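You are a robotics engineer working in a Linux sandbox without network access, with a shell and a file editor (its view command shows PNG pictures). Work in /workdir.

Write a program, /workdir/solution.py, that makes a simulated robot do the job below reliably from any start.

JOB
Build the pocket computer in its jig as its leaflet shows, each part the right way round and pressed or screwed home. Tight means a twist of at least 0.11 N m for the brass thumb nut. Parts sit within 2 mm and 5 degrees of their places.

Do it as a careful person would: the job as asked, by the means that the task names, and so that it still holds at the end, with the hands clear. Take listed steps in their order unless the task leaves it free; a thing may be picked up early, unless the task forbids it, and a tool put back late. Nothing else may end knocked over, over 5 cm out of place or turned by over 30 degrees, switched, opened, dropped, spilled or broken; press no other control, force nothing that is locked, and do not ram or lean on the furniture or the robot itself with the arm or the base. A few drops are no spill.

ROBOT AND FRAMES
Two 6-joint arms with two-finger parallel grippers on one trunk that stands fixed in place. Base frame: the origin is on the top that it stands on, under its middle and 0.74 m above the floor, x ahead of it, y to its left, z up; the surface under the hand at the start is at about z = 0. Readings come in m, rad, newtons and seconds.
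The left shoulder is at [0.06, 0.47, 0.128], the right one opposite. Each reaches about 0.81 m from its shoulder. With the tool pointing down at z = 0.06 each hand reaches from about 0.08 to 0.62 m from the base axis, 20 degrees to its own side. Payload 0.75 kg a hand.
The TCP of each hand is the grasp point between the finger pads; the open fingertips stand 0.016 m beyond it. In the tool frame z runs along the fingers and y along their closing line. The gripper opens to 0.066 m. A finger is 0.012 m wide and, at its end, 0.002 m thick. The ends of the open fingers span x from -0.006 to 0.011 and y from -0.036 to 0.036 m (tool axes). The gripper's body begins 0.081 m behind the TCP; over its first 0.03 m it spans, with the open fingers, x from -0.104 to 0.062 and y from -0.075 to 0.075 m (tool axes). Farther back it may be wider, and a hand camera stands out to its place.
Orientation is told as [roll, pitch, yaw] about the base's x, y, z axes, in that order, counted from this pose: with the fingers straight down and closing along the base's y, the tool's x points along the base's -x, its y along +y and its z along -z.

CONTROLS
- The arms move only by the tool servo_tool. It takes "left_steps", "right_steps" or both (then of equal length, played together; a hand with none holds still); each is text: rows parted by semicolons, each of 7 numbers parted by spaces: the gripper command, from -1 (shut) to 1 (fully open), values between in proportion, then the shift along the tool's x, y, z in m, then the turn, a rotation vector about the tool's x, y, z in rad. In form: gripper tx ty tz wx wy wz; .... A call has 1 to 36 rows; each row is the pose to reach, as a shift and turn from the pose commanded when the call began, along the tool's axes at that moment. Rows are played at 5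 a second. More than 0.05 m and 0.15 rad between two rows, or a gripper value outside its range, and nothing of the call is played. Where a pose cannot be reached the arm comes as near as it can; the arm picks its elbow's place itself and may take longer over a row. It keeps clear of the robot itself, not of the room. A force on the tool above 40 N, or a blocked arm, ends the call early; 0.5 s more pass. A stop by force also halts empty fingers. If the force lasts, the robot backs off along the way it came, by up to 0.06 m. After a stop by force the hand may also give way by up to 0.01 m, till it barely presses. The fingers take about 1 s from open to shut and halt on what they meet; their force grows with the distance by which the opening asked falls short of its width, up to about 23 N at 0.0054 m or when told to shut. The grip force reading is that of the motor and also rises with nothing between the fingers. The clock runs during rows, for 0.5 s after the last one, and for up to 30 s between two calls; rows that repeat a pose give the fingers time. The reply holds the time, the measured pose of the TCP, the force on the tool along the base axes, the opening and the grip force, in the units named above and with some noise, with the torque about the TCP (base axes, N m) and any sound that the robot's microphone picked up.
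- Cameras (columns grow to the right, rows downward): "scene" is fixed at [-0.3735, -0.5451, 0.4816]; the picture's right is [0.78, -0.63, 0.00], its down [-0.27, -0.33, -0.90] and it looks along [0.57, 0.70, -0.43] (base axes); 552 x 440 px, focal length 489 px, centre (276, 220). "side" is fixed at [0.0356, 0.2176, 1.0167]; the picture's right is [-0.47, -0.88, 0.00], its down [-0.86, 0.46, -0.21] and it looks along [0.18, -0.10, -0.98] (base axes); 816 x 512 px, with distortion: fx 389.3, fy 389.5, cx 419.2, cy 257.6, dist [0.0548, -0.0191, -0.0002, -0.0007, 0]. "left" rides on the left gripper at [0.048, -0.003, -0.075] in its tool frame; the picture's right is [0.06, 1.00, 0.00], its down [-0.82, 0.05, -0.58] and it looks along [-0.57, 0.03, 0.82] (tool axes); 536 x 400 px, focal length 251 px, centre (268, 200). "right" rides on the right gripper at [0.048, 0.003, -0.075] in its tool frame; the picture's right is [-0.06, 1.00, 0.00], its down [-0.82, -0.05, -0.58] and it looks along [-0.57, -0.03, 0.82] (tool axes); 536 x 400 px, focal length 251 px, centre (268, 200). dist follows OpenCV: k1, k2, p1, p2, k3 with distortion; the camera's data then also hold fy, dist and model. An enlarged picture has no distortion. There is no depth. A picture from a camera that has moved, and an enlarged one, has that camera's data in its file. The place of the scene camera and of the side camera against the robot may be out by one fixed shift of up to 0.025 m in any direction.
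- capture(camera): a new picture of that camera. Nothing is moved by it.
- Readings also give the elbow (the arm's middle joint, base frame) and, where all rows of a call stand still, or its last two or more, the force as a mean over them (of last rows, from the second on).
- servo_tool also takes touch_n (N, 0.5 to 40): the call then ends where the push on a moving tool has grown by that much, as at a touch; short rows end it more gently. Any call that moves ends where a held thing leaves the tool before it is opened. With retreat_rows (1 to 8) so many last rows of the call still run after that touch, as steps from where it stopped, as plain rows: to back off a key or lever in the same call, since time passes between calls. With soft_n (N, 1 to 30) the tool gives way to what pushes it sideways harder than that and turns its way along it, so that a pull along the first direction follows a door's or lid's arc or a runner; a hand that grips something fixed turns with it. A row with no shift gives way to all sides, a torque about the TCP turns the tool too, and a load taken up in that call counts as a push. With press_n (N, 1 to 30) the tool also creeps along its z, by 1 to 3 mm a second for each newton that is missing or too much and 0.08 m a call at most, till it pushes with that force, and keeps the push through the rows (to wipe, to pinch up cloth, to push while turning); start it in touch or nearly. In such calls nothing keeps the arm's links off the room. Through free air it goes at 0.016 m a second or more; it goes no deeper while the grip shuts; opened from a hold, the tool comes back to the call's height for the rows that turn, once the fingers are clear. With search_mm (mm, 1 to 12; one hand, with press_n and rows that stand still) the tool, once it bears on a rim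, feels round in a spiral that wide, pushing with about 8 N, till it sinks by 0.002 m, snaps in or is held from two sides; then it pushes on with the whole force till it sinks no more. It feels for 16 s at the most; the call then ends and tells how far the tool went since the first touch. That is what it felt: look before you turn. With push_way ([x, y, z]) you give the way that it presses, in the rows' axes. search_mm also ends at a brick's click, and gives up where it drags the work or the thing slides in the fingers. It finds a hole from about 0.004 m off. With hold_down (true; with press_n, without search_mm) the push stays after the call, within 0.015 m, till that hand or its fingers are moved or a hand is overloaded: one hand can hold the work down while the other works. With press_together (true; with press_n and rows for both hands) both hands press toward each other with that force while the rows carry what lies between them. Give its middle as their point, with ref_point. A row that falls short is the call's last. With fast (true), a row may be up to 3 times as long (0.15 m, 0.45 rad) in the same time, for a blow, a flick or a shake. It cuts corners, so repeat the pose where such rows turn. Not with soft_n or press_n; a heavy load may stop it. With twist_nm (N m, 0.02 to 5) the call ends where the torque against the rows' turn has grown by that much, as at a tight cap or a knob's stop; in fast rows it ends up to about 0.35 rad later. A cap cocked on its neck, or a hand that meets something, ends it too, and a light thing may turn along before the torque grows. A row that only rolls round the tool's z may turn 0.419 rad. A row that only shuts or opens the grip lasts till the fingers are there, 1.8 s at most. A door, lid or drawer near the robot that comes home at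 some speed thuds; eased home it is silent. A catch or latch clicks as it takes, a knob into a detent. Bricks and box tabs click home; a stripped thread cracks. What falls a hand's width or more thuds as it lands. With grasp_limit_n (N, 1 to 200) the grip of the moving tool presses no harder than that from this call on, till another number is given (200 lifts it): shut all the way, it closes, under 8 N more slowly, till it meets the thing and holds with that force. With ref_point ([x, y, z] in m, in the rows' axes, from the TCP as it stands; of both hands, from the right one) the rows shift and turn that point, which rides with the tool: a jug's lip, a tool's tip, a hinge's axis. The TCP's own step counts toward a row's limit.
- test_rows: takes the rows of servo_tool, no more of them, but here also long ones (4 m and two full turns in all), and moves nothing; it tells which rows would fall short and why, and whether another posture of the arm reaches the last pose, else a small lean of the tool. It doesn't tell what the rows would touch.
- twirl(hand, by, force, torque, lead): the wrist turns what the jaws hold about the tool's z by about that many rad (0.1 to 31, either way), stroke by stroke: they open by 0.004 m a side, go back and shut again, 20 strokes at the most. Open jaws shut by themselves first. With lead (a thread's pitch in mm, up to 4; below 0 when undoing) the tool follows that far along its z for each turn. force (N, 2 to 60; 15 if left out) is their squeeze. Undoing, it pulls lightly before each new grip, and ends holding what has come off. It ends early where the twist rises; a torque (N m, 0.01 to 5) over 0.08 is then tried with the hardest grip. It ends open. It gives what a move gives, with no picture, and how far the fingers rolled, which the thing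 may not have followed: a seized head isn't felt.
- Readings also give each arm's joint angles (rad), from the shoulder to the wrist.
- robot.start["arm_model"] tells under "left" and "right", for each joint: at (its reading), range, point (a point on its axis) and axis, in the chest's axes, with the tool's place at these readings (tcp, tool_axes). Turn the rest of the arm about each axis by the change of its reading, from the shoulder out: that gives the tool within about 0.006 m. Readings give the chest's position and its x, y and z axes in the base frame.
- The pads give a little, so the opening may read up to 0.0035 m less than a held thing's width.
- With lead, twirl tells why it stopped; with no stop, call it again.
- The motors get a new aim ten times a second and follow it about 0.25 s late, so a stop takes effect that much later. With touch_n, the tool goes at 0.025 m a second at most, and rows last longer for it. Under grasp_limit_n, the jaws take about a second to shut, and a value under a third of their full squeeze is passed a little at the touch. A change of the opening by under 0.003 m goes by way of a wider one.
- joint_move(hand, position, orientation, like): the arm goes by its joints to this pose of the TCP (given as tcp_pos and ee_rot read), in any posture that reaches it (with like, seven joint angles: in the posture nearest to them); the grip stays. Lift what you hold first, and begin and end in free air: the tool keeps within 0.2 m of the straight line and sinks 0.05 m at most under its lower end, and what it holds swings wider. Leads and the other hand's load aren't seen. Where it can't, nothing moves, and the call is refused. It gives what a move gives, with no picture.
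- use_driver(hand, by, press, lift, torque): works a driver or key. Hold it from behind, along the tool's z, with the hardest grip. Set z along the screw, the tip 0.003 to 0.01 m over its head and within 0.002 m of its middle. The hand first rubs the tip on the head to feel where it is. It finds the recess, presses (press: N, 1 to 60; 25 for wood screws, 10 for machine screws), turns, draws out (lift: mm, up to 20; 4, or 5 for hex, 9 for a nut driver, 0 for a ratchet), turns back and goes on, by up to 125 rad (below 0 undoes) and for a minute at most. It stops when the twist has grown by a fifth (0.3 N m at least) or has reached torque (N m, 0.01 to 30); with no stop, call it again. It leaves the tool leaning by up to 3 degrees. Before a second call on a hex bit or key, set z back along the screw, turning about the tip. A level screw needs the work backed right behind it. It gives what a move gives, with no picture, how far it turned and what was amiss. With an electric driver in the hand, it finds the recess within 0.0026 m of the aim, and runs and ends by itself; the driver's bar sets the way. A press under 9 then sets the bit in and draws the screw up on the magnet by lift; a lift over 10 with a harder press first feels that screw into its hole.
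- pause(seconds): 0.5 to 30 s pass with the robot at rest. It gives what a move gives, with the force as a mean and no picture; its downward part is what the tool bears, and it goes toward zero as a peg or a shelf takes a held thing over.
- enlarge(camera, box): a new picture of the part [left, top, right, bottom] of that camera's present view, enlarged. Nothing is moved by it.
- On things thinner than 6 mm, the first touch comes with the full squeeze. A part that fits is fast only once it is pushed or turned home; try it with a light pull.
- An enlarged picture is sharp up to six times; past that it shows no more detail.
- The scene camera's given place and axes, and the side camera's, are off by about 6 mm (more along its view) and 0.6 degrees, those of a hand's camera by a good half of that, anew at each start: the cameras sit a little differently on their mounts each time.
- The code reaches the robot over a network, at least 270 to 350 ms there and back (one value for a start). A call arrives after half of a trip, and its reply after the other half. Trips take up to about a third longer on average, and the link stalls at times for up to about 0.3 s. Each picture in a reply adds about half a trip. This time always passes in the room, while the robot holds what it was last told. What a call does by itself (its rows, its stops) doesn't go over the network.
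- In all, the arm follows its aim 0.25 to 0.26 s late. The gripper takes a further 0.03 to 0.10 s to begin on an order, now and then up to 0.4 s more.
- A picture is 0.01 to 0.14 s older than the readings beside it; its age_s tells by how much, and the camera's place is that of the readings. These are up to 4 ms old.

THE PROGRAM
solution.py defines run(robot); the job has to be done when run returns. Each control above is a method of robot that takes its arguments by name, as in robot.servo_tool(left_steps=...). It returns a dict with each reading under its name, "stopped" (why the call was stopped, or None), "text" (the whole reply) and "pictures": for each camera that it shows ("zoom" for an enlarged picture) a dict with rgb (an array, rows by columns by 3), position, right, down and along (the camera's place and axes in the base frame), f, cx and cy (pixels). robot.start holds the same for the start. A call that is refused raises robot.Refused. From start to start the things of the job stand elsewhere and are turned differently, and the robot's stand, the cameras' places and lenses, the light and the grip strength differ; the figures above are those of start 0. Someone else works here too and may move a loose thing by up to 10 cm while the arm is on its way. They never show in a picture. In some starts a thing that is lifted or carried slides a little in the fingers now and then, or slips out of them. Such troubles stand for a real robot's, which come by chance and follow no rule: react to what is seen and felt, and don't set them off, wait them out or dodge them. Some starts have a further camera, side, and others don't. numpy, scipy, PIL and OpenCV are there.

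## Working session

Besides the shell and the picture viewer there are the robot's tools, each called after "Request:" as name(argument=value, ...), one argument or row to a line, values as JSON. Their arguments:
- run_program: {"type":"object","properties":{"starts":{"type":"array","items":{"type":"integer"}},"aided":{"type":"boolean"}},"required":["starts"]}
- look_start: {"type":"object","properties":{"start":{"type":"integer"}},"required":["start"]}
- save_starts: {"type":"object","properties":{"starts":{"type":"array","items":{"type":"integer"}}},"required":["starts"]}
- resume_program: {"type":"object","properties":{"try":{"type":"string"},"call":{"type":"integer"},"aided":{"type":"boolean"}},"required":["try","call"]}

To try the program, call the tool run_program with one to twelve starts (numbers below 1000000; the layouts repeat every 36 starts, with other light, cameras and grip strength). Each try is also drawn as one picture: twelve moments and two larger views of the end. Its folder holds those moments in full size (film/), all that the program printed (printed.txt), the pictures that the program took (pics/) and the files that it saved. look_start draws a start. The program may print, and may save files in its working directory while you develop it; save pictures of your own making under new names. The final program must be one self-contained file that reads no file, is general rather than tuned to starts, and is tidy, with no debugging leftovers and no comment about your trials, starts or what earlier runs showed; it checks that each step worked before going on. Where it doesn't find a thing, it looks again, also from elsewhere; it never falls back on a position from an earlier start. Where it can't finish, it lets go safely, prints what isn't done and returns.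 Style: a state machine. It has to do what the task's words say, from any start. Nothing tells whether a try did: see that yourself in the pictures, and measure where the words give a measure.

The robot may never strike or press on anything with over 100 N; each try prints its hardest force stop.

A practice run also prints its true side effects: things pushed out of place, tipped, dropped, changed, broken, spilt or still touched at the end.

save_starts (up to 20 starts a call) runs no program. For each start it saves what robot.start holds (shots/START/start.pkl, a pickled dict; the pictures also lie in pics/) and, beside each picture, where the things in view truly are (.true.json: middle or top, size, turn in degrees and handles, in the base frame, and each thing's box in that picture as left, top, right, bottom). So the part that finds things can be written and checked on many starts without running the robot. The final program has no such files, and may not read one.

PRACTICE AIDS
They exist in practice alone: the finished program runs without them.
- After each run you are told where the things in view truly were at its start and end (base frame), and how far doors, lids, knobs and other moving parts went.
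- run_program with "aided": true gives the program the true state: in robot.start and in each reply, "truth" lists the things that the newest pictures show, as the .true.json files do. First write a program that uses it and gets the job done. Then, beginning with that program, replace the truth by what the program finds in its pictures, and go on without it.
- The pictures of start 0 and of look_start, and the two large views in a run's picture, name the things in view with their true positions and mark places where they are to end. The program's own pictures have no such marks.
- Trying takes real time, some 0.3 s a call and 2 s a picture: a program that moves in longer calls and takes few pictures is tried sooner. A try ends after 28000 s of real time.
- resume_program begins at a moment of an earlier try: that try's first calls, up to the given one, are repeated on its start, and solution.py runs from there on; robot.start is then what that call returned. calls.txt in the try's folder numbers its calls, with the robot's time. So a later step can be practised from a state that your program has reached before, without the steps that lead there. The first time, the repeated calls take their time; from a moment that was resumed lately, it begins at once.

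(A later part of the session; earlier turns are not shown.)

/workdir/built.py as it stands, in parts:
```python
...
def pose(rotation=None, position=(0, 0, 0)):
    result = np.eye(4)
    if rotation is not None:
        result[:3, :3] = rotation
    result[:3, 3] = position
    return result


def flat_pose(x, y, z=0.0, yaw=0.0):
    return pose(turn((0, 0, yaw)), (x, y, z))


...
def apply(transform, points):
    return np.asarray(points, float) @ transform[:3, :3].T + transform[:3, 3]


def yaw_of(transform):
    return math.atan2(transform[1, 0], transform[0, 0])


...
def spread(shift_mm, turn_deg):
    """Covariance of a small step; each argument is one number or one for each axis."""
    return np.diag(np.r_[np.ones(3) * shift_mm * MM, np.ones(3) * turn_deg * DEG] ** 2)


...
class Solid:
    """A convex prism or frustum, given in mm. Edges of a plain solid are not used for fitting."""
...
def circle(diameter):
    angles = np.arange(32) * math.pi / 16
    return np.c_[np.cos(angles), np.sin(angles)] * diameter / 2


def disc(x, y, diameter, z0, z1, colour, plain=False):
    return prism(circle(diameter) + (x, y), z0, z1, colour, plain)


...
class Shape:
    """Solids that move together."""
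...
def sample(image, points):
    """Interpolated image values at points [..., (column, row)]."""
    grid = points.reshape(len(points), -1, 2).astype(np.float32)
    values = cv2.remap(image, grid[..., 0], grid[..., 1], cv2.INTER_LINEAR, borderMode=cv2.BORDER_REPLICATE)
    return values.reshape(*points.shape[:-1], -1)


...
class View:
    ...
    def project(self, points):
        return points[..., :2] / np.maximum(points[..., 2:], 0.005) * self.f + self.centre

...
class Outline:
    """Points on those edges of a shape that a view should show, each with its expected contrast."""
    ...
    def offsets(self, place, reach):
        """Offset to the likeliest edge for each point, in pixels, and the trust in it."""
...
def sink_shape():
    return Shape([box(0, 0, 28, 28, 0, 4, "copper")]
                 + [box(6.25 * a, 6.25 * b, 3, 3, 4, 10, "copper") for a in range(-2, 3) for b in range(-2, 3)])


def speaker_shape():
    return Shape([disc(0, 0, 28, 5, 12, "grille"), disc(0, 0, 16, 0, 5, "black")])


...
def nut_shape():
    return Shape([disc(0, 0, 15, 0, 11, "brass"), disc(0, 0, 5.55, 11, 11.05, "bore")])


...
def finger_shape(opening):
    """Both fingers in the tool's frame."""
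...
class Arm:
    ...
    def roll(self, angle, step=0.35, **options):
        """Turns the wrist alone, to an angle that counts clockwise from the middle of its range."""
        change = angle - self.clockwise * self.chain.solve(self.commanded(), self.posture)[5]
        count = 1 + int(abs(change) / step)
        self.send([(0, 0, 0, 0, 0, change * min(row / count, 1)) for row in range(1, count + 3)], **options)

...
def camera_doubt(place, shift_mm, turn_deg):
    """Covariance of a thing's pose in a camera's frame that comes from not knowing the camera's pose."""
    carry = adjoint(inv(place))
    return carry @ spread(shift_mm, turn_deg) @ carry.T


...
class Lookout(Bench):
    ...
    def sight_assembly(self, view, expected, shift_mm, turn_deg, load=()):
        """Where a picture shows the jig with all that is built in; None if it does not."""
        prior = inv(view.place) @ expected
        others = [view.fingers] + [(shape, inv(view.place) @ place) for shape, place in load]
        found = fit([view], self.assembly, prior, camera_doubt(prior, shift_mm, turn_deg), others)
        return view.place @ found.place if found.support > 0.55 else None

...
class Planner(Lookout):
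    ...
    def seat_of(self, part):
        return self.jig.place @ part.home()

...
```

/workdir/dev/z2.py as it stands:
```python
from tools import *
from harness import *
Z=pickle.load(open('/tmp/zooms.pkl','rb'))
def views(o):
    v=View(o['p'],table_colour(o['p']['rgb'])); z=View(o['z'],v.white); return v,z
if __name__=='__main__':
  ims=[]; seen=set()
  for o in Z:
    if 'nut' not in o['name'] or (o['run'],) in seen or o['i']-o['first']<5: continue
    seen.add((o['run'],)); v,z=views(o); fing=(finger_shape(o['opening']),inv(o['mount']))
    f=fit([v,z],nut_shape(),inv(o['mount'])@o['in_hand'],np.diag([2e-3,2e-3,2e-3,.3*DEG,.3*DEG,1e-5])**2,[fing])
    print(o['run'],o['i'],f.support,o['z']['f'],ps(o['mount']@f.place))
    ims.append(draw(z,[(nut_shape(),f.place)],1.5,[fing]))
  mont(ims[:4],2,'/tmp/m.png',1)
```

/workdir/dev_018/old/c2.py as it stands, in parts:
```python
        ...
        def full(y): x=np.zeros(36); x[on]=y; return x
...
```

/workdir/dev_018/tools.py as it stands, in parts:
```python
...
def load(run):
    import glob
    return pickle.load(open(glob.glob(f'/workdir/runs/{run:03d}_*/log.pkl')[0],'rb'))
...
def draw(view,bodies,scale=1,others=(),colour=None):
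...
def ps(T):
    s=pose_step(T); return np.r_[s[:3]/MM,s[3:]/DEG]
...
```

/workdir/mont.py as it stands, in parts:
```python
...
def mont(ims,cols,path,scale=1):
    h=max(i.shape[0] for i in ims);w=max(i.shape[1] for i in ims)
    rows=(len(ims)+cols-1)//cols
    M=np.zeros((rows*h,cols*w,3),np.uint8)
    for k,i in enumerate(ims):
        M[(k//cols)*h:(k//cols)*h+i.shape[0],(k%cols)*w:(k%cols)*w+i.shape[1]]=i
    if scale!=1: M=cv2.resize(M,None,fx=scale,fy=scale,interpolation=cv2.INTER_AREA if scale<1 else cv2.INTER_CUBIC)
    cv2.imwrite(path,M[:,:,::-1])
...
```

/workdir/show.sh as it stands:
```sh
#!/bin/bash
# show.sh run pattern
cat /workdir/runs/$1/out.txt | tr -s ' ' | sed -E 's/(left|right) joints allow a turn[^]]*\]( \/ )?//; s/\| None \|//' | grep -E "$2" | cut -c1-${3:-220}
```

View /tmp/m.png

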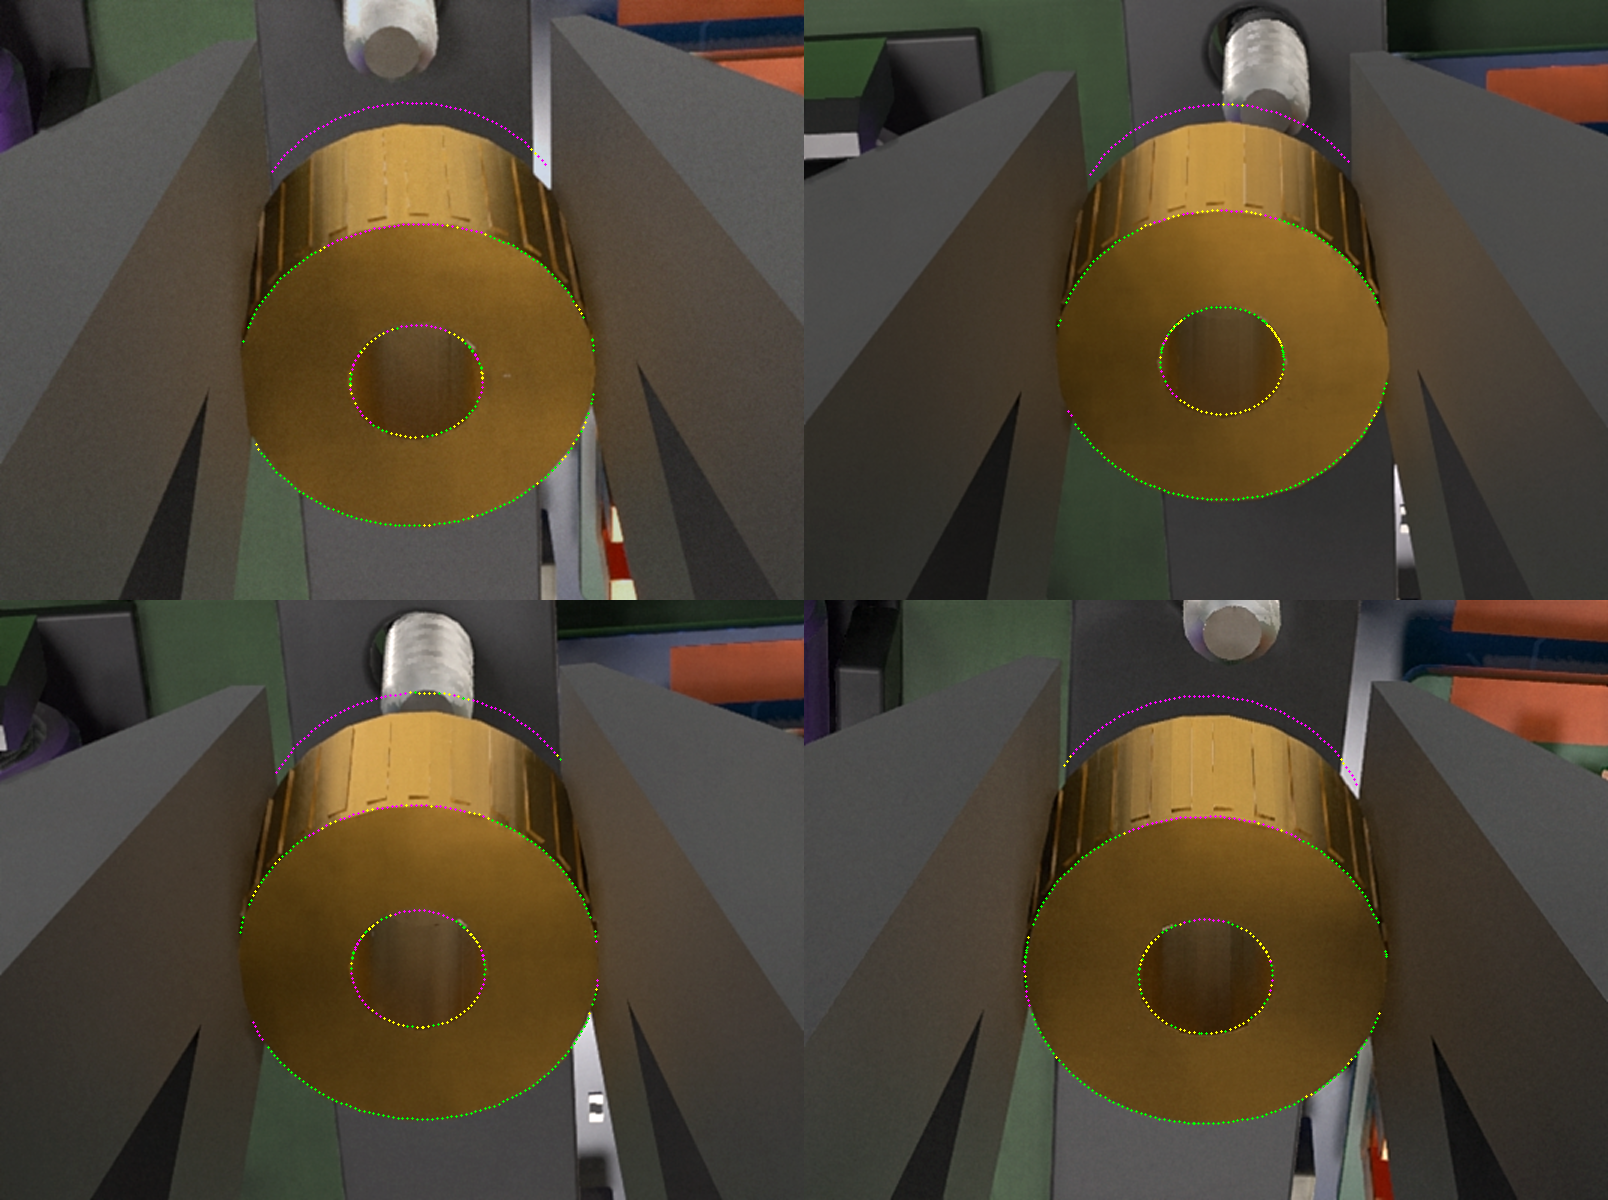

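```bash
cd /workdir/dev; cat > z3.py <<'EOF'
from z2 import *
print([o['truth'] for o in Z if 'nut' in o['name']][0])
def nut(d,z0,b): return Shape([disc(0,0,d,z0,11,'brass'),disc(0,0,b,11,11.02,'bore')])
G=[o for o in Z if 'nut' in o['name'] and o['i']<=o['first']]
print(len(G))
for d,z0,b in [(15,0,5.55),(15,1.5,5.55),(15,2,5.55),(15,2.5,5.55),(14.8,2,5.5),(14.8,2,5.3),(14.8,2,5.7),(14.7,2,5.5),(14.8,1.7,5.5),(14.8,2.3,5.5)]:
    R=[]
    for o in G:
        v,z=views(o); fing=(finger_shape(o['opening']),inv(o['mount']))
        prior=o['in_hand'].copy()
        f=fit([v,z],nut(d,z0,b),inv(o['mount'])@prior,np.diag([2e-3,2e-3,2e-3,3*DEG,3*DEG,1e-5])**2,[fing])
        W=o['tool']@o['mount']@f.place; H_=o['mount']@f.place
        tilt=(o['tool'][:3,:3].T@W[:3,2])-(o['tool'][:3,:3].T@UP)
        R.append([f.support,H_[2,3]/MM,tilt[0]/DEG,tilt[1]/DEG])
    R=np.array(R); print(d,z0,b,R.mean(0),R.std(0))
EOF
python z3.py
```

```text
[{'name': 'brass thumb nut', 'centre': [0.304, -0.263, 0.006], 'size': [0.015, 0.015, 0.011], 'yaw': 169.0, 'tilt': 0, 'foot_top_z': [0.0, 0.011]}, {'name': 'brass thumb nut', 'centre': [0.235, -0.402, 0.006], 'size': [0.015, 0.015, 0.011], 'yaw': -119.0, 'tilt': 1, 'foot_top_z': [0.0, 0.011]}]
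15
15 0 5.55 [ 0.7  17.84  0.85  0.02] [0.04 0.76 0.75 0.83]
15 1.5 5.55 [ 0.74 17.72  0.56  0.02] [0.05 0.52 0.32 0.82]
15 2 5.55 [ 0.73 17.74  0.6   0.07] [0.06 0.46 0.5  0.84]
15 2.5 5.55 [ 0.73 17.51  0.21  0.12] [0.06 0.51 0.43 0.83]
14.8 2 5.5 [ 0.72 16.77  0.72  0.06] [0.05 0.51 0.44 0.82]
14.8 2 5.3 [ 0.66 16.74  1.77  0.17] [0.05 0.56 0.42 0.88]
14.8 2 5.7 [ 0.72 16.69 -0.11 -0.01] [0.06 0.43 0.55 0.81]
14.7 2 5.5 [ 0.72 16.24  0.62  0.04] [0.05 0.5  0.5  0.82]
14.8 1.7 5.5 [ 0.74 16.69  0.56  0.02] [0.05 0.46 0.47 0.82]
14.8 2.3 5.5 [ 0.73 16.64  0.47  0.07] [0.05 0.49 0.35 0.83]
```

```bash
cd /workdir/dev; cat > z4.py <<'EOF'
from z2 import *
from parts import kit
def nut(d,z0,b,dl=None):
    dl=dl or d
    return Shape([Solid([(x,y,z0) for x,y in circle(dl)],[(x,y,11) for x,y in circle(d)],'brass'),disc(0,0,b,11,11.02,'bore')])
G=[o for o in Z if 'nut' in o['name'] and o['i']<=o['first']]
for d,z0,b in [(14.7,1.8,5.5),(15,1.8,5.6)]:
  rows=[]
  for o in G:
    v,z=views(o); fing=(finger_shape(o['opening']),inv(o['mount'])); S=nut(d,z0,b)
    W=o['tool']@o['in_hand']; W=flat_pose(*W[:3,3],yaw_of(W))
    f=fit([v,z],S,inv(o['tool']@o['mount'])@W,np.diag([2e-3,2e-3,2e-3,.02*DEG,.02*DEG,1e-5])**2,[fing])
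    ol=Outline(z,S,f.place,[fing],2); off,tr=ol.offsets(f.place,10)
    P=ol.points; r=norm(P[:,:2],axis=1)/MM; zz=P[:,2]/MM
    pix_=z.project(apply(f.place,P)); c=z.project(apply(f.place,np.array([0,0,.011])))
    out=np.sign(((pix_-c)*ol.normals).sum(1)); off=off*out
    up=(pix_-c)[:,1]/norm(pix_-c,axis=1)
    def m(k): k=k&(tr>.2); return np.median(off[k]) if k.sum()>3 else np.nan
    top=(r>5)&(zz>10.9); bore=r<4; low=(zz<z0+.01)
    rows.append([(o['mount']@f.place)[2,3]/MM,(o['tool']@o['mount']@f.place)[2,3]/MM-apply(o['tool'],FINGERTIP)[2]/MM,m(top&(up>.7)),m(top&(up<-.7)),m(top&(abs(up)<.7)),m(bore&(up>.7)),m(bore&(up<-.7)),m(bore&(abs(up)<.7)),m(low&(up<-.95)),m(low&(up>-.95))])
  rows=np.array(rows); print('z, foot-tip, top near/far/side, bore near/far/side, low mid/side'); print(rows); print(np.nanmean(rows,0))
ims=[]
for o in G[::4]:
    v,z=views(o); im=np.clip((z.rgb/255)**.7*255,0,255).astype(np.uint8)[40:380,110:430]; ims.append(cv2.resize(im,None,fx=2,fy=2,interpolation=cv2.INTER_CUBIC))
mont(ims[:2],2,'/tmp/m.png',1)
EOF
python z4.py
```

```text
z, foot-tip, top near/far/side, bore near/far/side, low mid/side
[[15.56  0.39  0.3   0.6  -0.19  0.81  0.61 -0.14 -0.33 -3.56]
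 [17.08 -1.1  -0.16  3.23 -0.13  0.97  0.36 -0.67  0.33 -2.33]
 [15.49  0.49  0.13  3.4  -0.22  0.76  0.43  0.46  0.14 -3.37]
 [16.62 -0.63  0.37  0.42 -0.34  0.82  0.6   0.06 -1.3  -3.85]
 [15.97  0.03 -0.01  3.46 -0.11  0.86  0.38  0.36  0.5  -3.32]
 [15.99  0.01 -0.18  3.33 -0.12  0.98  0.34  0.64  1.16 -2.88]
 [16.27 -0.24  0.02  3.77 -0.23  0.84  0.48  0.47  0.07 -2.61]
 [15.88  0.26  0.74  1.08 -0.84  1.6   0.08  0.33 -2.64 -2.75]
 [15.61  0.41 -0.04  0.48 -0.12  0.84  0.27  0.42  0.38 -2.75]
 [15.98  0.15  0.02  0.53 -0.11  0.92  0.38  0.64  0.22 -3.45]
 [15.54  0.49  0.15  3.95 -0.31  0.81  0.56  0.47 -0.41 -3.47]
 [15.8   0.19  0.12  4.26 -0.18  1.21  0.36  0.19  1.1  -1.98]
 [15.49  0.49  0.09  3.76 -0.24  1.07  0.3   0.56  0.2  -0.92]
 [15.89  0.07  0.02  0.87 -0.11  0.96  0.36  0.21  1.12  1.71]
 [16.12 -0.16 -0.06  3.4  -0.06  0.94  0.22  0.16   nan -0.81]]
[15.95  0.06  0.1   2.44 -0.22  0.96  0.38  0.28  0.04 -2.42]
z, foot-tip, top near/far/side, bore near/far/side, low mid/side
[[17.08 -1.14  0.27  0.34 -0.35  0.92  0.57 -0.34  0.58 -2.61]
 [18.79 -2.82 -0.1   3.01 -0.15  1.09  0.34 -0.65  1.18 -1.38]
 [17.12 -1.15  0.11  3.2  -0.28  0.89  0.37  0.48  0.98 -2.65]
 [18.29 -2.3   0.33  0.26 -0.51  0.9   0.6   0.11 -0.41 -3.63]
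 [17.52 -1.53 -0.05  3.27 -0.16  0.95  0.36  0.36   nan -2.98]
 [17.57 -1.57 -0.21  3.25 -0.17  1.09  0.36  0.7   2.03 -1.45]
 [17.75 -1.72 -0.01  3.37 -0.35  1.12  0.38  0.55  0.91 -1.91]
 [16.86 -0.69 -0.3   0.71 -1.71  1.08  0.14  0.12 -2.58 -2.68]
 [17.22 -1.19 -0.03  0.48 -0.15  0.95  0.34  0.46  1.59 -1.73]
 [17.52 -1.35 -0.03  0.04 -0.19  1.05  0.35  0.67  1.22 -2.44]
 [17.04 -1.01  0.09  3.64 -0.41  0.89  0.48  0.53  0.45 -2.53]
 [17.17 -1.18  0.11  4.15 -0.22  1.36  0.39  0.24  2.17 -1.27]
 [16.85 -0.87  0.13  3.59 -0.33  1.24  0.31  0.63  1.43  0.31]
 [17.5  -1.54  0.03  0.72 -0.11  1.06  0.45  0.31  2.02  2.37]
 [17.69 -1.74 -0.1   3.32 -0.13  1.07  0.23  0.22   nan  0.08]]
[17.46 -1.45  0.02  2.22 -0.35  1.04  0.38  0.29  0.89 -1.63]
```

View /tmp/m.png

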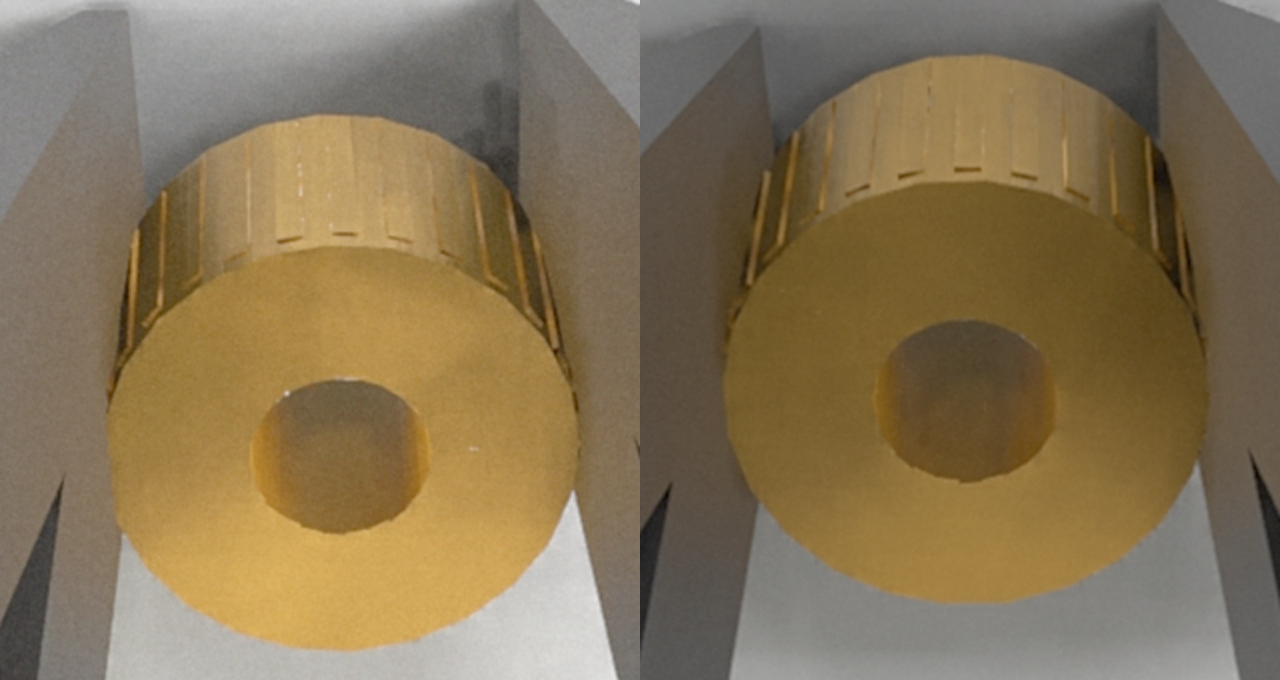

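```bash
cd /workdir/dev; cat > z5.py <<'EOF'
from z2 import *
import os
def jigs():
    if os.path.exists('/tmp/zj.pkl'): return pickle.load(open('/tmp/zj.pkl','rb'))
    J={}; cache={}
    import seeing; seeing.note=lambda *a:None
    for o in Z:
        k=(o['run'],o['first'])
        if k not in cache: cache={k:pickle.load(open(f"/workdir/runs/{o['run']}/ck/{o['first']}.pkl",'rb'))[2]}
        B=cache[k]; v,z=views(o); v.place=o['tool']@o['mount']; v.fingers=(finger_shape(o['opening']),inv(o['mount']))
        W=o['tool']@o['in_hand']
        if norm((inv(B.seat_of(B.part))@W)[:3,3])>.025: continue
        s=B.sight_assembly(v,B.jig_rehearsed,.4,.15,[(B.part.shape,W)])
        if s is not None: J[o['run'],o['i']]=s
    pickle.dump(J,open('/tmp/zj.pkl','wb')); return J
J=jigs()
def evaluate(name,S,zoom=True,sig=(1,.3,1),tilt=.5,verbose=False,spin=True):
    R=[]; hands={}
    for o in Z:
        if name not in o['name']: continue
        v,z=views(o); fing=(finger_shape(o['opening']),inv(o['mount'])); k=(o['run'],o['first'])
        vs=[v,z] if zoom else [v]
        prior=o['in_hand'] if k not in hands else hands[k]
        if k not in hands:
            W=o['tool']@prior; W=flat_pose(*W[:3,3],yaw_of(W)); prior=inv(o['tool'])@W
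            c=spread(2,(.3,.3,1e-3 if spin else 2))
        else:
            c=camera_doubt(pose(None,-FINGERTIP)@prior,sig,(tilt,tilt,.5))
            if spin: c[5]=0;c[:,5]=0;c[5,5]=1e-10
        f=fit(vs,S,inv(o['mount'])@prior,c,[fing]); h=o['mount']@f.place
        hands.setdefault(k,h)
        if (o['run'],o['i']) not in J or not o['truth']: continue
        y0=.1 if o['run'][9:] in('3','31') else 0
        T=flat_pose(.245,y0,0,-90*DEG)@inv(J[o['run'],o['i']])@o['tool']@h
        e=min((apply(T,S.middle*(0,0,1))-np.array(t['centre']) for t in o['truth']),key=norm)
        Rt=(flat_pose(.245,y0,0,-90*DEG)@inv(J[o['run'],o['i']])@o['tool'])[:3,:3]
        R.append(np.r_[Rt.T@e/MM,f.support]); 
        if verbose: print(o['run'],o['i'],R[-1],ps(inv(hands[k])@h))
    R=np.array(R); return len(R),R.mean(0),R.std(0),abs(R).max(0)
def nut(d,z0,b): return Shape([disc(0,0,d,z0,11,'brass'),disc(0,0,10,0,z0,'brass',plain=True),disc(0,0,b,11,11.02,'bore')])
if __name__=='__main__':
  for zoom in (False,True):
    print('zoom',zoom)
    print(' nut old',*evaluate('nut',nut_shape(),zoom))
    print(' nut new',*evaluate('nut',nut(14.7,2,5.6),zoom))
    print(' speaker',*evaluate('speaker',speaker_shape(),zoom))
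    print(' sink',*evaluate('sink',sink_shape(),zoom,spin=False))
EOF
python z5.py; cd ..; ./show.sh 020_start11 '^#12[0-9] |^#13[0-5] ' 170; ./show.sh 020_start18 '^#11[5-9] |^#12[0-5] ' 170
```

```text
zoom False
 nut old 79 [-1.52  0.12  0.77  0.58] [2.64 0.49 1.14 0.05] [7.86 1.26 3.88 0.71]
 nut new 79 [-1.28  0.12  0.38  0.53] [2.58 0.49 1.08 0.07] [7.56 1.25 3.29 0.65]
 speaker 38 [-0.29  0.14 -0.2   0.37] [0.76 0.52 0.38 0.11] [2.58 1.26 0.96 0.52]
 sink 28 [ 0.7   0.41 -0.61  0.54] [0.8  0.49 0.74 0.1 ] [1.81 1.35 1.79 0.8 ]
zoom True
 nut old 79 [-1.51  0.14  0.8   0.66] [2.48 0.49 0.89 0.04] [7.06 1.27 3.66 0.73]
 nut new 79 [-0.74  0.16 -0.53  0.74] [2.6  0.48 1.08 0.06] [6.78 1.25 2.53 0.84]
 speaker 38 [ 0.06  0.09 -0.71  0.41] [0.96 0.52 0.77 0.15] [2.97 1.29 2.92 0.59]
 sink 28 [ 0.29  0.33 -0.09  0.68] [0.63 0.47 0.4  0.09] [1.23 1.21 0.93 0.85]
#120 STATE State.PRESS processor module 
#120 STATE State.INSPECT processor module 
#121 jig [0.00 s0.89 n705 l0.00 v0.00 f0.0] [-0.31 -0.11 -0.06 0. -0.1 0.06] o050
#121 INSPECT processor module [0.94 s0.98 n92 l0.90 v1.00 f1.0] [-0.54 -0.05 -0.34 0.91 -0.66 0.07] 0 o051
#121 truth [('r module', [0.272, 0.028, 0.019], [0.015, 0.023], -90.0, 0)] 
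#121 STATE State.NEXT_PART processor module 
#121 STATE State.PLAN copper heat sink 
#121 plan right 0 0.00 False [ 89.65 -266.63 -0.16] [276.8 24. 21. ] 
#123 jig [0.00 s0.91 n767 l0.00 v0.00 f0.0] [-0.07 0.4 0.26 0.26 -0.05 0.11] o052
#123 base main board [0.00 s0.93 n302 l0.00 v0.00 f0.0] [-0.34 -0.02 0. -0. -0. -0.02] o053
#123 STATE State.TAKE copper heat sink 
#125 follow copper heat sink [0.92 s0.92 n130 l0.92 v1.00 f1.0] [-0.82 -0.84 -0.06 0.08 -0.1 0.49] o054
#127 follow copper heat sink [0.00 s0.00 n229 l0.10 v1.00 f1.0] [-0.03 -0. -0. -0. -0.01 0. ] o055
#127 SETBACK the copper heat sink is not where it was 
#127 STATE State.RECOVER copper heat sink 
#127 truth [('eat sink', [0.157, -0.321, 0.005], [0.0, 0.01], 80.0, 0)] 
#131 STATE State.FIND copper heat sink 
#133 discover copper heat sink [0.88 s0.98 n100 l0.80 v1.00 f1.0] [ 157.77 -323.63 -1.42] o056
#133 STATE State.PLAN copper heat sink 
#133 plan right 0 0.00 False [ 157.77 -323.63 -1.42] [276.79 24.35 21. ] 
#135 jig [0.00 s0.94 n780 l0.00 v0.00 f0.0] [ 0.06 0.48 0.23 0.29 -0.02 0.07] o057
#135 base main board [0.00 s0.94 n307 l0.00 v0.00 f0.0] [-0.19 0.03 0. -0. -0. 0.02] o058
#135 STATE State.TAKE copper heat sink 
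#116 jig [0.00 s0.95 n782 l0.00 v0.00 f0.0] [ 0.08 0.2 0.21 0.08 0.16 -0.06] o048
#116 base main board [0.00 s0.93 n334 l0.00 v0.00 f0.0] [ 0.13 -0.07 0. -0. -0. 0.05] o049
#116 STATE State.TAKE copper heat sink 
#118 follow copper heat sink [0.86 s0.80 n148 l0.92 v1.00 f1.0] [-0.3 0.21 -0.16 -0.05 -0.1 -2.32] o050
#120 follow copper heat sink [0.00 s0.00 n234 l0.12 v1.00 f1.0] [-0.04 0. -0. -0. 0.01 0.01] o051
#120 SETBACK the copper heat sink is not where it was 
#120 STATE State.RECOVER copper heat sink 
#120 truth [('eat sink', [0.396, -0.255, 0.005], [0.0, 0.01], -175.0, 0)] 
#124 STATE State.FIND copper heat sink 
```

```bash
cd /workdir/dev; cat > z6.py <<'EOF'
from z5 import *
evaluate('nut',nut(14.7,2,5.6),True,verbose=True)
print(); evaluate('speaker',speaker_shape(),True,verbose=True)
ims=[]; seen=set()
for o in Z:
    if 'speaker' not in o['name'] or (o['run'],) in seen or o['i']-o['first']<5: continue
    seen.add((o['run'],)); v,z=views(o); fing=(finger_shape(o['opening']),inv(o['mount']))
    f=fit([v,z],speaker_shape(),inv(o['mount'])@o['in_hand'],np.diag([2e-3,2e-3,2e-3,.3*DEG,.3*DEG,1e-5])**2,[fing])
    z.rgb=(z.rgb/255)**.6*255
    ims.append(draw(z,[(speaker_shape(),f.place)],1.5,[fing]))
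mont(ims[:4],2,'/tmp/m.png',.8)
EOF
python z6.py | tr -s ' ' | sed 's/020_start//'
```

```text
10 394 [ 0.8 0.4 -1.07 0.73] [ 0.24 0.01 -0.04 -0.03 0.2 0. ]
10 397 [ 0.72 -0.18 -1.39 0.74] [ 0.27 0.01 -0.09 -0. 0.18 0. ]
10 400 [ 1.17 -0.23 -0.69 0.74] [ 0.25 0.04 -0.04 0.07 0.17 0. ]
10 403 [ 1.19 -0.27 -1.22 0.72] [ 0.28 0.02 -0.09 -0.01 0.15 -0. ]
10 406 [ 0.54 -0.23 -1.32 0.7 ] [ 0.3 0.03 -0.08 0.03 0.07 0. ]
10 459 [-0.47 -0.27 0.62 0.79] [ 0.28 0.01 -0.4 -0.03 -0.2 -0. ]
10 462 [-0.51 -0.36 0.34 0.8 ] [ 0.29 -0. -0.45 -0.11 -0.17 -0. ]
10 465 [-0.09 0.27 0.34 0.8 ] [ 0.28 -0. -0.41 -0.1 -0.18 -0. ]
11 394 [ 0.53 -0.22 -0.42 0.76] [ 0.36 -0.01 -0.23 -0.05 -0.12 -0. ]
11 397 [ 0.01 -0.06 -0.72 0.71] [ 0.26 0.01 -0.13 -0. 0.04 0. ]
11 400 [ 0.9 -0.01 -0.95 0.7 ] [ 0.3 0.01 -0.17 0.02 -0.03 0. ]
11 407 [ 0.63 0.3 -2.03 0.7 ] [-0.23 0.01 0.69 -0.11 -0.65 -0. ]
11 543 [-0.13 -0.64 -1.44 0.75] [ 0.24 -0. -0.33 -0.03 -0.56 0. ]
11 546 [ 0.57 -0.05 -1.55 0.77] [ 0.29 -0.02 -0.39 -0.11 -0.64 -0. ]
11 549 [ 0.67 -0.53 -0.9 0.75] [ 0.23 -0.02 -0.34 -0.08 -0.51 0. ]
11 557 [ 1.21 0.23 -1.94 0.61] [-0.34 -0.04 0.19 -0.08 -0.45 -0. ]
18 352 [ 0.91 0.67 -1.27 0.71] [ 0.21 -0.04 -0.07 -0.15 0.14 -0. ]
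18 355 [ 0.14 0.2 -1.36 0.7 ] [ 0.21 -0.04 -0.06 -0.16 0.17 -0. ]
18 358 [ 0.78 1.07 -1.34 0.74] [ 0.2 -0.04 -0.05 -0.17 0.2 -0. ]
18 361 [ 0.36 0.31 -1.15 0.71] [ 0.25 -0.06 -0.1 -0.21 0.09 -0. ]
18 364 [ 0.68 0.46 -0.69 0.74] [ 0.24 -0.06 -0.1 -0.22 0.15 -0. ]
18 367 [-0.05 0.6 -1.15 0.72] [ 0.27 -0.06 -0.12 -0.23 0.08 -0. ]
18 374 [ 0.77 0.44 -1.59 0.72] [ 0.01 0.02 0.48 -0.23 -0.66 -0. ]
18 490 [ 0.35 -0.03 -1.1 0.75] [ 0.01 -0.02 0.06 -0.13 -0.03 0. ]
18 493 [ 1.19 -0.55 -0.85 0.74] [ 0. -0.01 0.06 -0.1 0. 0. ]
18 496 [ 0.49 0.15 -0.85 0.74] [ 0.01 -0.02 0.06 -0.11 -0.04 -0. ]
18 499 [ 0.78 -0.06 -1.03 0.74] [ 0.02 -0.02 0.06 -0.14 -0.05 -0. ]
18 502 [ 0.82 -0.03 -1.21 0.73] [ 0.01 -0.02 0.08 -0.14 -0.07 -0. ]
18 505 [ 0.86 0.09 -1.3 0.74] [ 0.01 -0.02 0.07 -0.14 -0.04 -0. ]
18 508 [ 0.78 0.09 -1.33 0.75] [ 0.01 -0.02 0.07 -0.12 -0.06 -0. ]
18 511 [ 0.74 0.09 -1.38 0.74] [ 0.01 -0.02 0.07 -0.15 -0.04 -0. ]
18 518 [ 0.24 -0.79 -1.13 0.68] [ 0.07 -0.04 -0.15 -0.03 0.23 0. ]
3 468 [ 0.98 0.8 -0.72 0.79] [ 0.09 -0.05 -0.17 -0.28 0.05 -0. ]
3 471 [ 0.81 -0.13 -0.85 0.82] [ 0.14 -0.05 -0.23 -0.29 -0. -0. ]
3 474 [ 0.73 -0.09 -1.09 0.82] [ 0.11 -0.05 -0.19 -0.28 -0. -0. ]
3 477 [ 0.59 0.33 -0.3 0.8 ] [ 0.1 -0.04 -0.19 -0.25 0.04 -0. ]
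3 480 [ 1.11 0.45 -0.37 0.82] [ 0.14 -0.03 -0.23 -0.24 -0.04 -0. ]
3 483 [ 0.85 -0.06 -0.53 0.83] [ 0.12 -0.05 -0.2 -0.29 -0.02 -0. ]
3 486 [ 0.89 -0.08 -0.26 0.84] [ 0.25 -0.03 -0.33 -0.24 -0.26 -0. ]
3 493 [ 1.1 -0.12 -1.03 0.82] [ 0.21 -0.05 -0.31 -0.28 -0.15 -0. ]
3 497 [ 0.66 0.55 -0.42 0.82] [ 0.15 -0.03 -0.21 -0.22 -0.09 -0. ]
3 500 [ 0.4 0.48 -0.88 0.81] [ 0.23 -0.01 -0.28 -0.13 -0.26 -0. ]
3 503 [ 0.35 0.51 -1.04 0.84] [ 0.17 -0.01 -0.2 -0.12 -0.21 -0. ]
3 506 [ 0.48 0.41 -1.15 0.82] [ 0.19 -0. -0.22 -0.11 -0.23 0. ]
3 561 [-6.21 1.25 1.78 0.77] [-0.22 0.05 0.28 0.45 -0.14 -0. ]
3 564 [-6.78 1.17 1.71 0.76] [-0.17 0.07 0.19 0.49 -0.13 0. ]
3 567 [-6.43 1.01 1.75 0.76] [-0.26 0.04 0.32 0.44 -0.08 0. ]
3 573 [-6.04 0.48 2.22 0.75] [-0.17 0.02 0.3 0.38 -0.42 -0. ]
3 577 [-6.57 0.47 1.84 0.76] [-0.2 0.05 0.26 0.43 -0.18 0. ]
3 580 [-6.3 0.33 1.86 0.75] [-0.19 0.06 0.26 0.47 -0.21 -0. ]
3 583 [-6.21 0.7 1.74 0.72] [-0.17 0.04 0.27 0.39 -0.31 -0. ]
3 592 [-6.39 1.11 0.48 0.52] [-1.18 -0.14 1.1 0.13 -0.49 0. ]
31 408 [ 0.78 0.34 -0.1 0.8 ] [ 0.26 -0.02 -0.35 -0.06 -0.14 -0. ]
31 411 [ 1.1 -0.01 -0.45 0.78] [ 0.03 0.02 -0.09 0.11 0.17 0. ]
31 414 [ 0.71 1.04 -0.19 0.78] [ 0.02 0.02 -0.07 0.09 0.16 0. ]
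31 468 [-5.39 0.26 2.13 0.8 ] [ 0.29 -0.01 -0.33 -0.02 -0.38 0. ]
31 471 [-5.76 0.33 1.89 0.8 ] [ 0.21 -0.01 -0.29 0.01 -0.17 0. ]
31 478 [-5.81 0.41 2.53 0.79] [ 0.37 -0.02 -0.45 -0.04 -0.35 -0. ]
31 603 [-4.62 -0.89 0.09 0.8 ] [ 0.21 0. -0.14 -0.02 -0.07 0. ]
31 606 [-4.8 -0.73 -0.46 0.76] [ 0.14 0.01 -0.09 -0.02 0.08 -0. ]
31 609 [-4.28 0.02 -1.07 0.79] [ 0.18 0.01 -0.11 -0.04 -0.03 -0. ]
31 612 [-4.7 -0.41 -0.03 0.79] [ 0.21 0.01 -0.16 -0.06 -0.06 -0. ]
31 615 [-4.4 -0.13 -0.72 0.78] [ 0.19 0.01 -0.12 -0.06 -0.07 -0. ]
31 621 [-4.38 -0.08 -0.62 0.64] [-0.17 0.03 0.3 -0.1 -0.67 -0. ]
5 370 [ 0.49 -0.22 -0.2 0.66] [0.13 0.02 0.04 0.02 0.24 0. ]
5 373 [ 1.28 0.33 -0.64 0.65] [0.12 0.03 0.08 0.06 0.16 0. ]
5 376 [ 1.1 0.45 -0.72 0.69] [ 0.2 0.01 -0.04 -0.02 0.09 0. ]
5 379 [ 1.19 -0.04 -0.8 0.72] [ 0.17 0.01 0.01 -0.01 0.11 0. ]
5 387 [ 1.07 -0.35 -1.45 0.63] [-0.36 0. 0.53 -0.23 -0.65 -0. ]
5 519 [ 0.01 -0.22 -0.97 0.75] [ 0.09 0.02 0.04 0.06 -0.27 0. ]
5 522 [-0. -0.74 -1.04 0.73] [ 0.08 0. 0.05 0.01 -0.25 0. ]
5 525 [-0.03 -0.66 -1.14 0.72] [ 0.08 -0. 0.06 -0. -0.25 0. ]
5 532 [ 0.26 -0.12 -1.17 0.66] [-0.45 0. -0.06 0.14 0.22 -0. ]
6 335 [ 0.46 0.84 -0.87 0.65] [ 0.37 -0.09 -0.28 -0.41 -0.09 -0. ]
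6 338 [ 0.27 0.83 -1.81 0.64] [ 0.11 -0.03 0.08 -0.28 0.25 0. ]
6 343 [ 0.37 0.31 -2.13 0.56] [-0.11 0.06 0.79 -0.08 -0.56 0. ]
6 486 [ 0.32 0.51 -1.47 0.77] [ 0.04 0.02 0.05 -0.01 0.03 0. ]
6 489 [ 0.4 0.44 -0.66 0.73] [ 0.01 0.02 0.14 -0.05 -0.03 -0. ]
6 495 [ 0.24 0.39 -1.09 0.54] [ 0.42 0. 0.35 -0.1 0.24 0. ]

10 221 [-0.35 -0.62 -0.22 0.58] [ 0.02 -0.04 0.04 -0.12 -0.05 0. ]
10 224 [-0.1 -1.24 -0.29 0.57] [ 0.01 -0.06 0.06 -0.13 0.01 -0. ]
10 227 [-0.25 -0.93 -0.54 0.56] [ 0.02 -0.05 0.05 -0.12 -0.02 -0. ]
10 233 [-1.94 -1.29 0.41 0.2 ] [ 0.45 2.22 -0.79 -0.22 0.02 -0. ]
11 190 [ 0.71 0.98 -1.14 0.55] [ 0.02 -0. 0.02 -0.02 -0.16 0. ]
11 193 [ 0.59 0.47 -1.14 0.53] [ 0.03 0.03 -0.02 0.05 -0.15 0. ]
11 200 [-1.6 0.44 -0.57 0.19] [ 0.6 1.87 -0.1 -0.22 0.13 -0. ]
18 182 [ 0.71 -0.21 -0.32 0.33] [ 0. 0.03 0.16 0.02 -0.03 -0. ]
18 185 [ 0.36 -0.32 -0.16 0.31] [ 0. 0.04 0.14 -0.01 -0.05 -0. ]
18 190 [ 0.77 -0.33 -1.11 0.27] [-0.04 -0.15 0.55 0.07 -0. -0. ]
18 194 [ 1.01 0.47 -0.65 0.14] [-0.03 -0.26 0.69 0.02 -0.01 -0. ]
18 199 [ 0.36 -0.18 -0.85 0.24] [-0. 0.01 0.21 0.02 -0.03 0. ]
18 203 [ 0.19 0.15 -0.22 0.3 ] [ 0. 0.01 0.17 0.02 -0.02 -0. ]
18 208 [ 0.85 0.38 -0.58 0.22] [-0.01 0.01 0.26 0.01 -0.03 -0. ]
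18 212 [ 0.64 -0.23 -0.7 0.27] [-0.02 0.02 0.31 0.02 -0.03 -0. ]
18 218 [ 0.19 0.53 -0.38 0.27] [ 0. 0.05 0.28 -0.02 0. -0. ]
3 239 [ 0.14 0.25 -0.39 0.56] [ 0.01 -0. -0.04 -0.14 -0.06 0. ]
3 242 [ 0.99 0.66 -1.8 0.42] [ 0.02 0.63 1.35 -0.51 0.02 0. ]
3 245 [ 0.53 0.74 -0.51 0.54] [ 0.01 0.06 0.07 0.04 -0.08 0. ]
3 248 [-0.33 0.18 0.09 0.57] [ 0.01 -0. -0.02 -0.14 -0.05 -0. ]
3 253 [-0.3 0.75 -0.72 0.58] [ 0.01 0.01 -0. -0.12 -0.05 0. ]
3 257 [ 1.26 0.17 -2.58 0.4 ] [ 0.06 0.95 2.09 -0.64 -0.05 -0. ]
3 260 [ 0.92 0.47 -1.65 0.39] [ 0.04 1. 2.18 -0.59 -0.13 -0. ]
3 265 [-0.16 0.81 0.03 0.59] [ 0.02 0.04 0.04 0.02 -0.1 0. ]
31 210 [ 0.12 0.26 -0.66 0.56] [-0.01 -0.19 -0.05 -0.07 0.08 0. ]
31 213 [ 0.91 -0.18 -2.07 0.45] [ 0.07 0.84 2.17 -0.64 0.06 0. ]
31 218 [-0.37 0.62 -0.92 0.54] [-0. -0.16 0.03 -0.01 0.07 -0. ]
31 222 [ 1.01 0.19 -2.92 0.47] [ 0.06 0.91 2.33 -0.64 0.04 0. ]
31 225 [ 0.9 0.2 -2.01 0.48] [ 0.06 0.83 2.17 -0.65 0.05 0. ]
31 232 [ 0.1 -0.15 -0.02 0.54] [-0.02 -0.25 -0.17 -0.02 0.12 -0. ]
5 171 [-0.09 0.18 -0.21 0.57] [ 0.03 -0.06 0.05 -0.12 -0.03 0. ]
5 174 [ 0.22 0.3 -0.8 0.57] [ 0.02 -0.09 0.08 -0.18 0.02 -0. ]
5 180 [-2.97 0.53 0.5 0.19] [-0.27 2.27 -0.96 -0.17 0.01 0. ]
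6 174 [ 0.65 0.24 -0.6 0.54] [-0. -0.07 0.08 0.01 0.01 -0. ]
6 177 [-1.26 -0.07 -0.84 0.21] [ 0.6 1.76 0.13 -0.18 0.1 -0. ]
6 180 [-1.97 -0.38 0.66 0.18] [ 0.43 2.14 -0.88 -0.19 0.06 0. ]
6 183 [ 1.02 -0.34 -0.46 0.48] [-0.01 -0.13 0.17 -0.09 0. -0. ]
6 189 [-1.34 -0.19 -0.48 0.21] [ 0.6 1.72 0.17 -0.19 0.11 -0. ]
```

View /tmp/m.png

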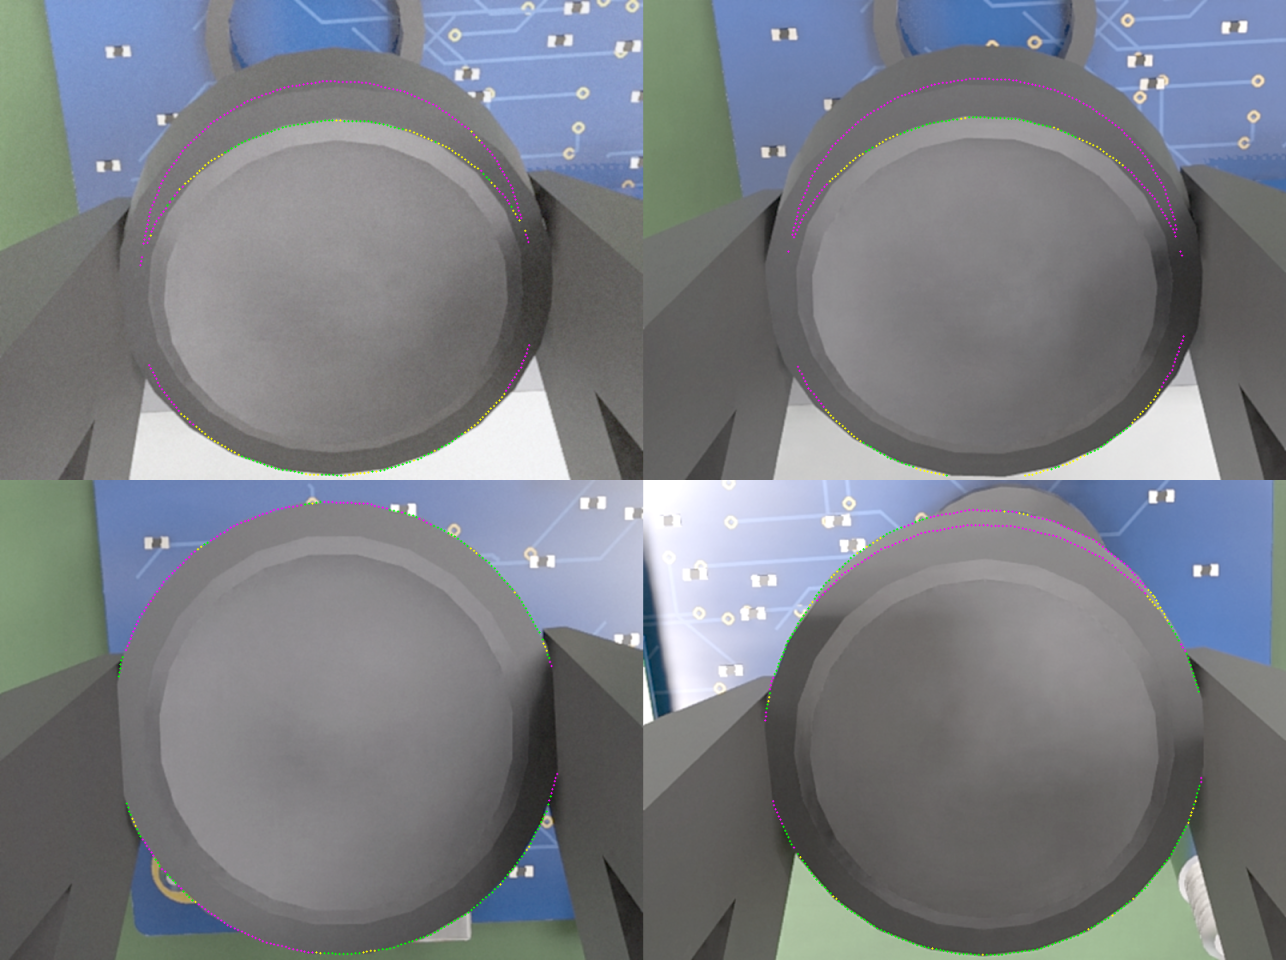

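```bash
cd /workdir/dev; cat > z7.py <<'EOF'
from z5 import *
from scipy.optimize import minimize
G=[o for o in Z if 'speaker' in o['name'] and (o['run'],o['i']) in J]
G=[o for k,o in enumerate(G) if k%3==0]
D=[]
for o in G:
    v,z=views(o); g=cv2.GaussianBlur(np.log(z.rgb+15),(0,0),1.0); gx=cv2.Sobel(g,cv2.CV_32F,1,0); gy=cv2.Sobel(g,cv2.CV_32F,0,1)
    y0=.1 if o['run'][9:] in('3','31') else 0
    A=flat_pose(.245,y0,0,-90*DEG)@inv(J[o['run'],o['i']])@o['tool']@o['mount']
    W=o['tool']@o['in_hand']; P=inv(o['mount'])@o['in_hand']
    c=apply(inv(A),np.array(o['truth'][0]['centre'])); P[:3,3]=c-P[:3,2]*.006
    D.append([z,gx,gy,P,o])
ang=np.linspace(0,2*np.pi,120,endpoint=False)
def ring(d,r,h,P=None,part=None):
    z,gx,gy,P0,o=d; P=P0 if P is None else P
    pts=np.c_[r*np.cos(ang),r*np.sin(ang),np.full(120,h)]*MM; px=z.project(apply(P,pts)); t=np.roll(px,-1,0)-np.roll(px,1,0); n=t[:,::-1]*(1,-1)/norm(t,axis=1,keepdims=True)
    s=norm(sample(gx,px)*n[:,:1]+sample(gy,px)*n[:,1:],axis=1); s=s/(s+.12)
    up=(px-px.mean(0))[:,1]/norm(px-px.mean(0),axis=1)
    k={None:np.ones(120,bool),'far':up<-.45,'near':up>.5}[part]
    return s[k].mean()
def score(d,p,P): return ring(d,14,p[0],P,'far')+ring(d,14,p[1],P,'near')+.5*ring(d,14,p[1],P,'far')+ring(d,p[2],p[3],P)+ring(d,p[4],p[5],P)
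p=np.array([5,10,12,11.5,11,12.]); rng=np.random.default_rng(0)
def best_place(d,p,w):
    P=d[3]; b=score(d,p,P)
    for s in w:
        for _ in range(250):
            Q=pose(None,rng.normal(size=3)*s*MM*(1,1,1.5))@P; q=score(d,p,Q)
            if q>b: b,P=q,Q
    return P,b
T0=[d[3].copy() for d in D]
for it in range(3):
    for d in D: d[3],b=best_place(d,p,(.6,.2,.06) if it==0 else (.2,.05))
    for k in (0,2,3,4,5):
        c=p[k]+np.arange(-.8,.81,.1); sc=[np.mean([score(d,np.where(np.arange(6)==k,x,p),None) for d in D]) for x in c]; p[k]=c[np.argmax(sc)]
    print(p,max(sc))
E=np.array([(inv(t)@d[3])[:3,3]/MM for t,d in zip(T0,D)]); print('z error',E[:,2],E[:,2].mean())
ims=[]
for d in D[::3]:
    z=d[0]; im=np.clip((z.rgb/255)**.6*255,0,255).astype(np.uint8).copy()
    for r,h in((14,p[0]),(14,p[1]),p[2:4],p[4:6]):
        for x,y in z.project(apply(d[3],np.c_[r*np.cos(ang),r*np.sin(ang),np.full(120,h)][::2]*MM)): cv2.circle(im,(int(x+.5),int(y+.5)),1,(255,0,0),-1)
    ims.append(im)
    print([sample(z.rgb,z.project(apply(d[3],np.c_[r*np.cos(ang),r*np.sin(ang),np.full(120,h)]*MM))).mean(0).round() for r,h in((13.2,p[1]),(11.5,p[3]),(8,12))])
mont(ims[:4],2,'/tmp/m.png',1)
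EOF
python z7.py
```

```text
[ 4.8 10.  11.9 11.4 10.9 12. ] 2.96302906948271
[ 4.9 10.  11.9 11.3 10.9 11.9] 3.0309964566741385
[ 4.9 10.  11.9 11.3 10.9 11.9] 3.0356009497061915
z error [ 1.33  3.5  -2.17  2.83  2.06  2.1  -0.64  2.33 -3.44 -0.26 -1.96  3.67  2.13] 0.8825461855932546
[array([77., 74., 74.], dtype=float32), array([113., 109., 110.], dtype=float32), array([120., 116., 118.], dtype=float32)]
[array([64., 63., 64.], dtype=float32), array([77., 75., 76.], dtype=float32), array([95., 92., 94.], dtype=float32)]
[array([58., 57., 59.], dtype=float32), array([64., 62., 61.], dtype=float32), array([70., 67., 67.], dtype=float32)]
[array([68., 67., 69.], dtype=float32), array([73., 71., 69.], dtype=float32), array([81., 78., 76.], dtype=float32)]
[array([51., 50., 50.], dtype=float32), array([76., 74., 75.], dtype=float32), array([83., 80., 82.], dtype=float32)]
```

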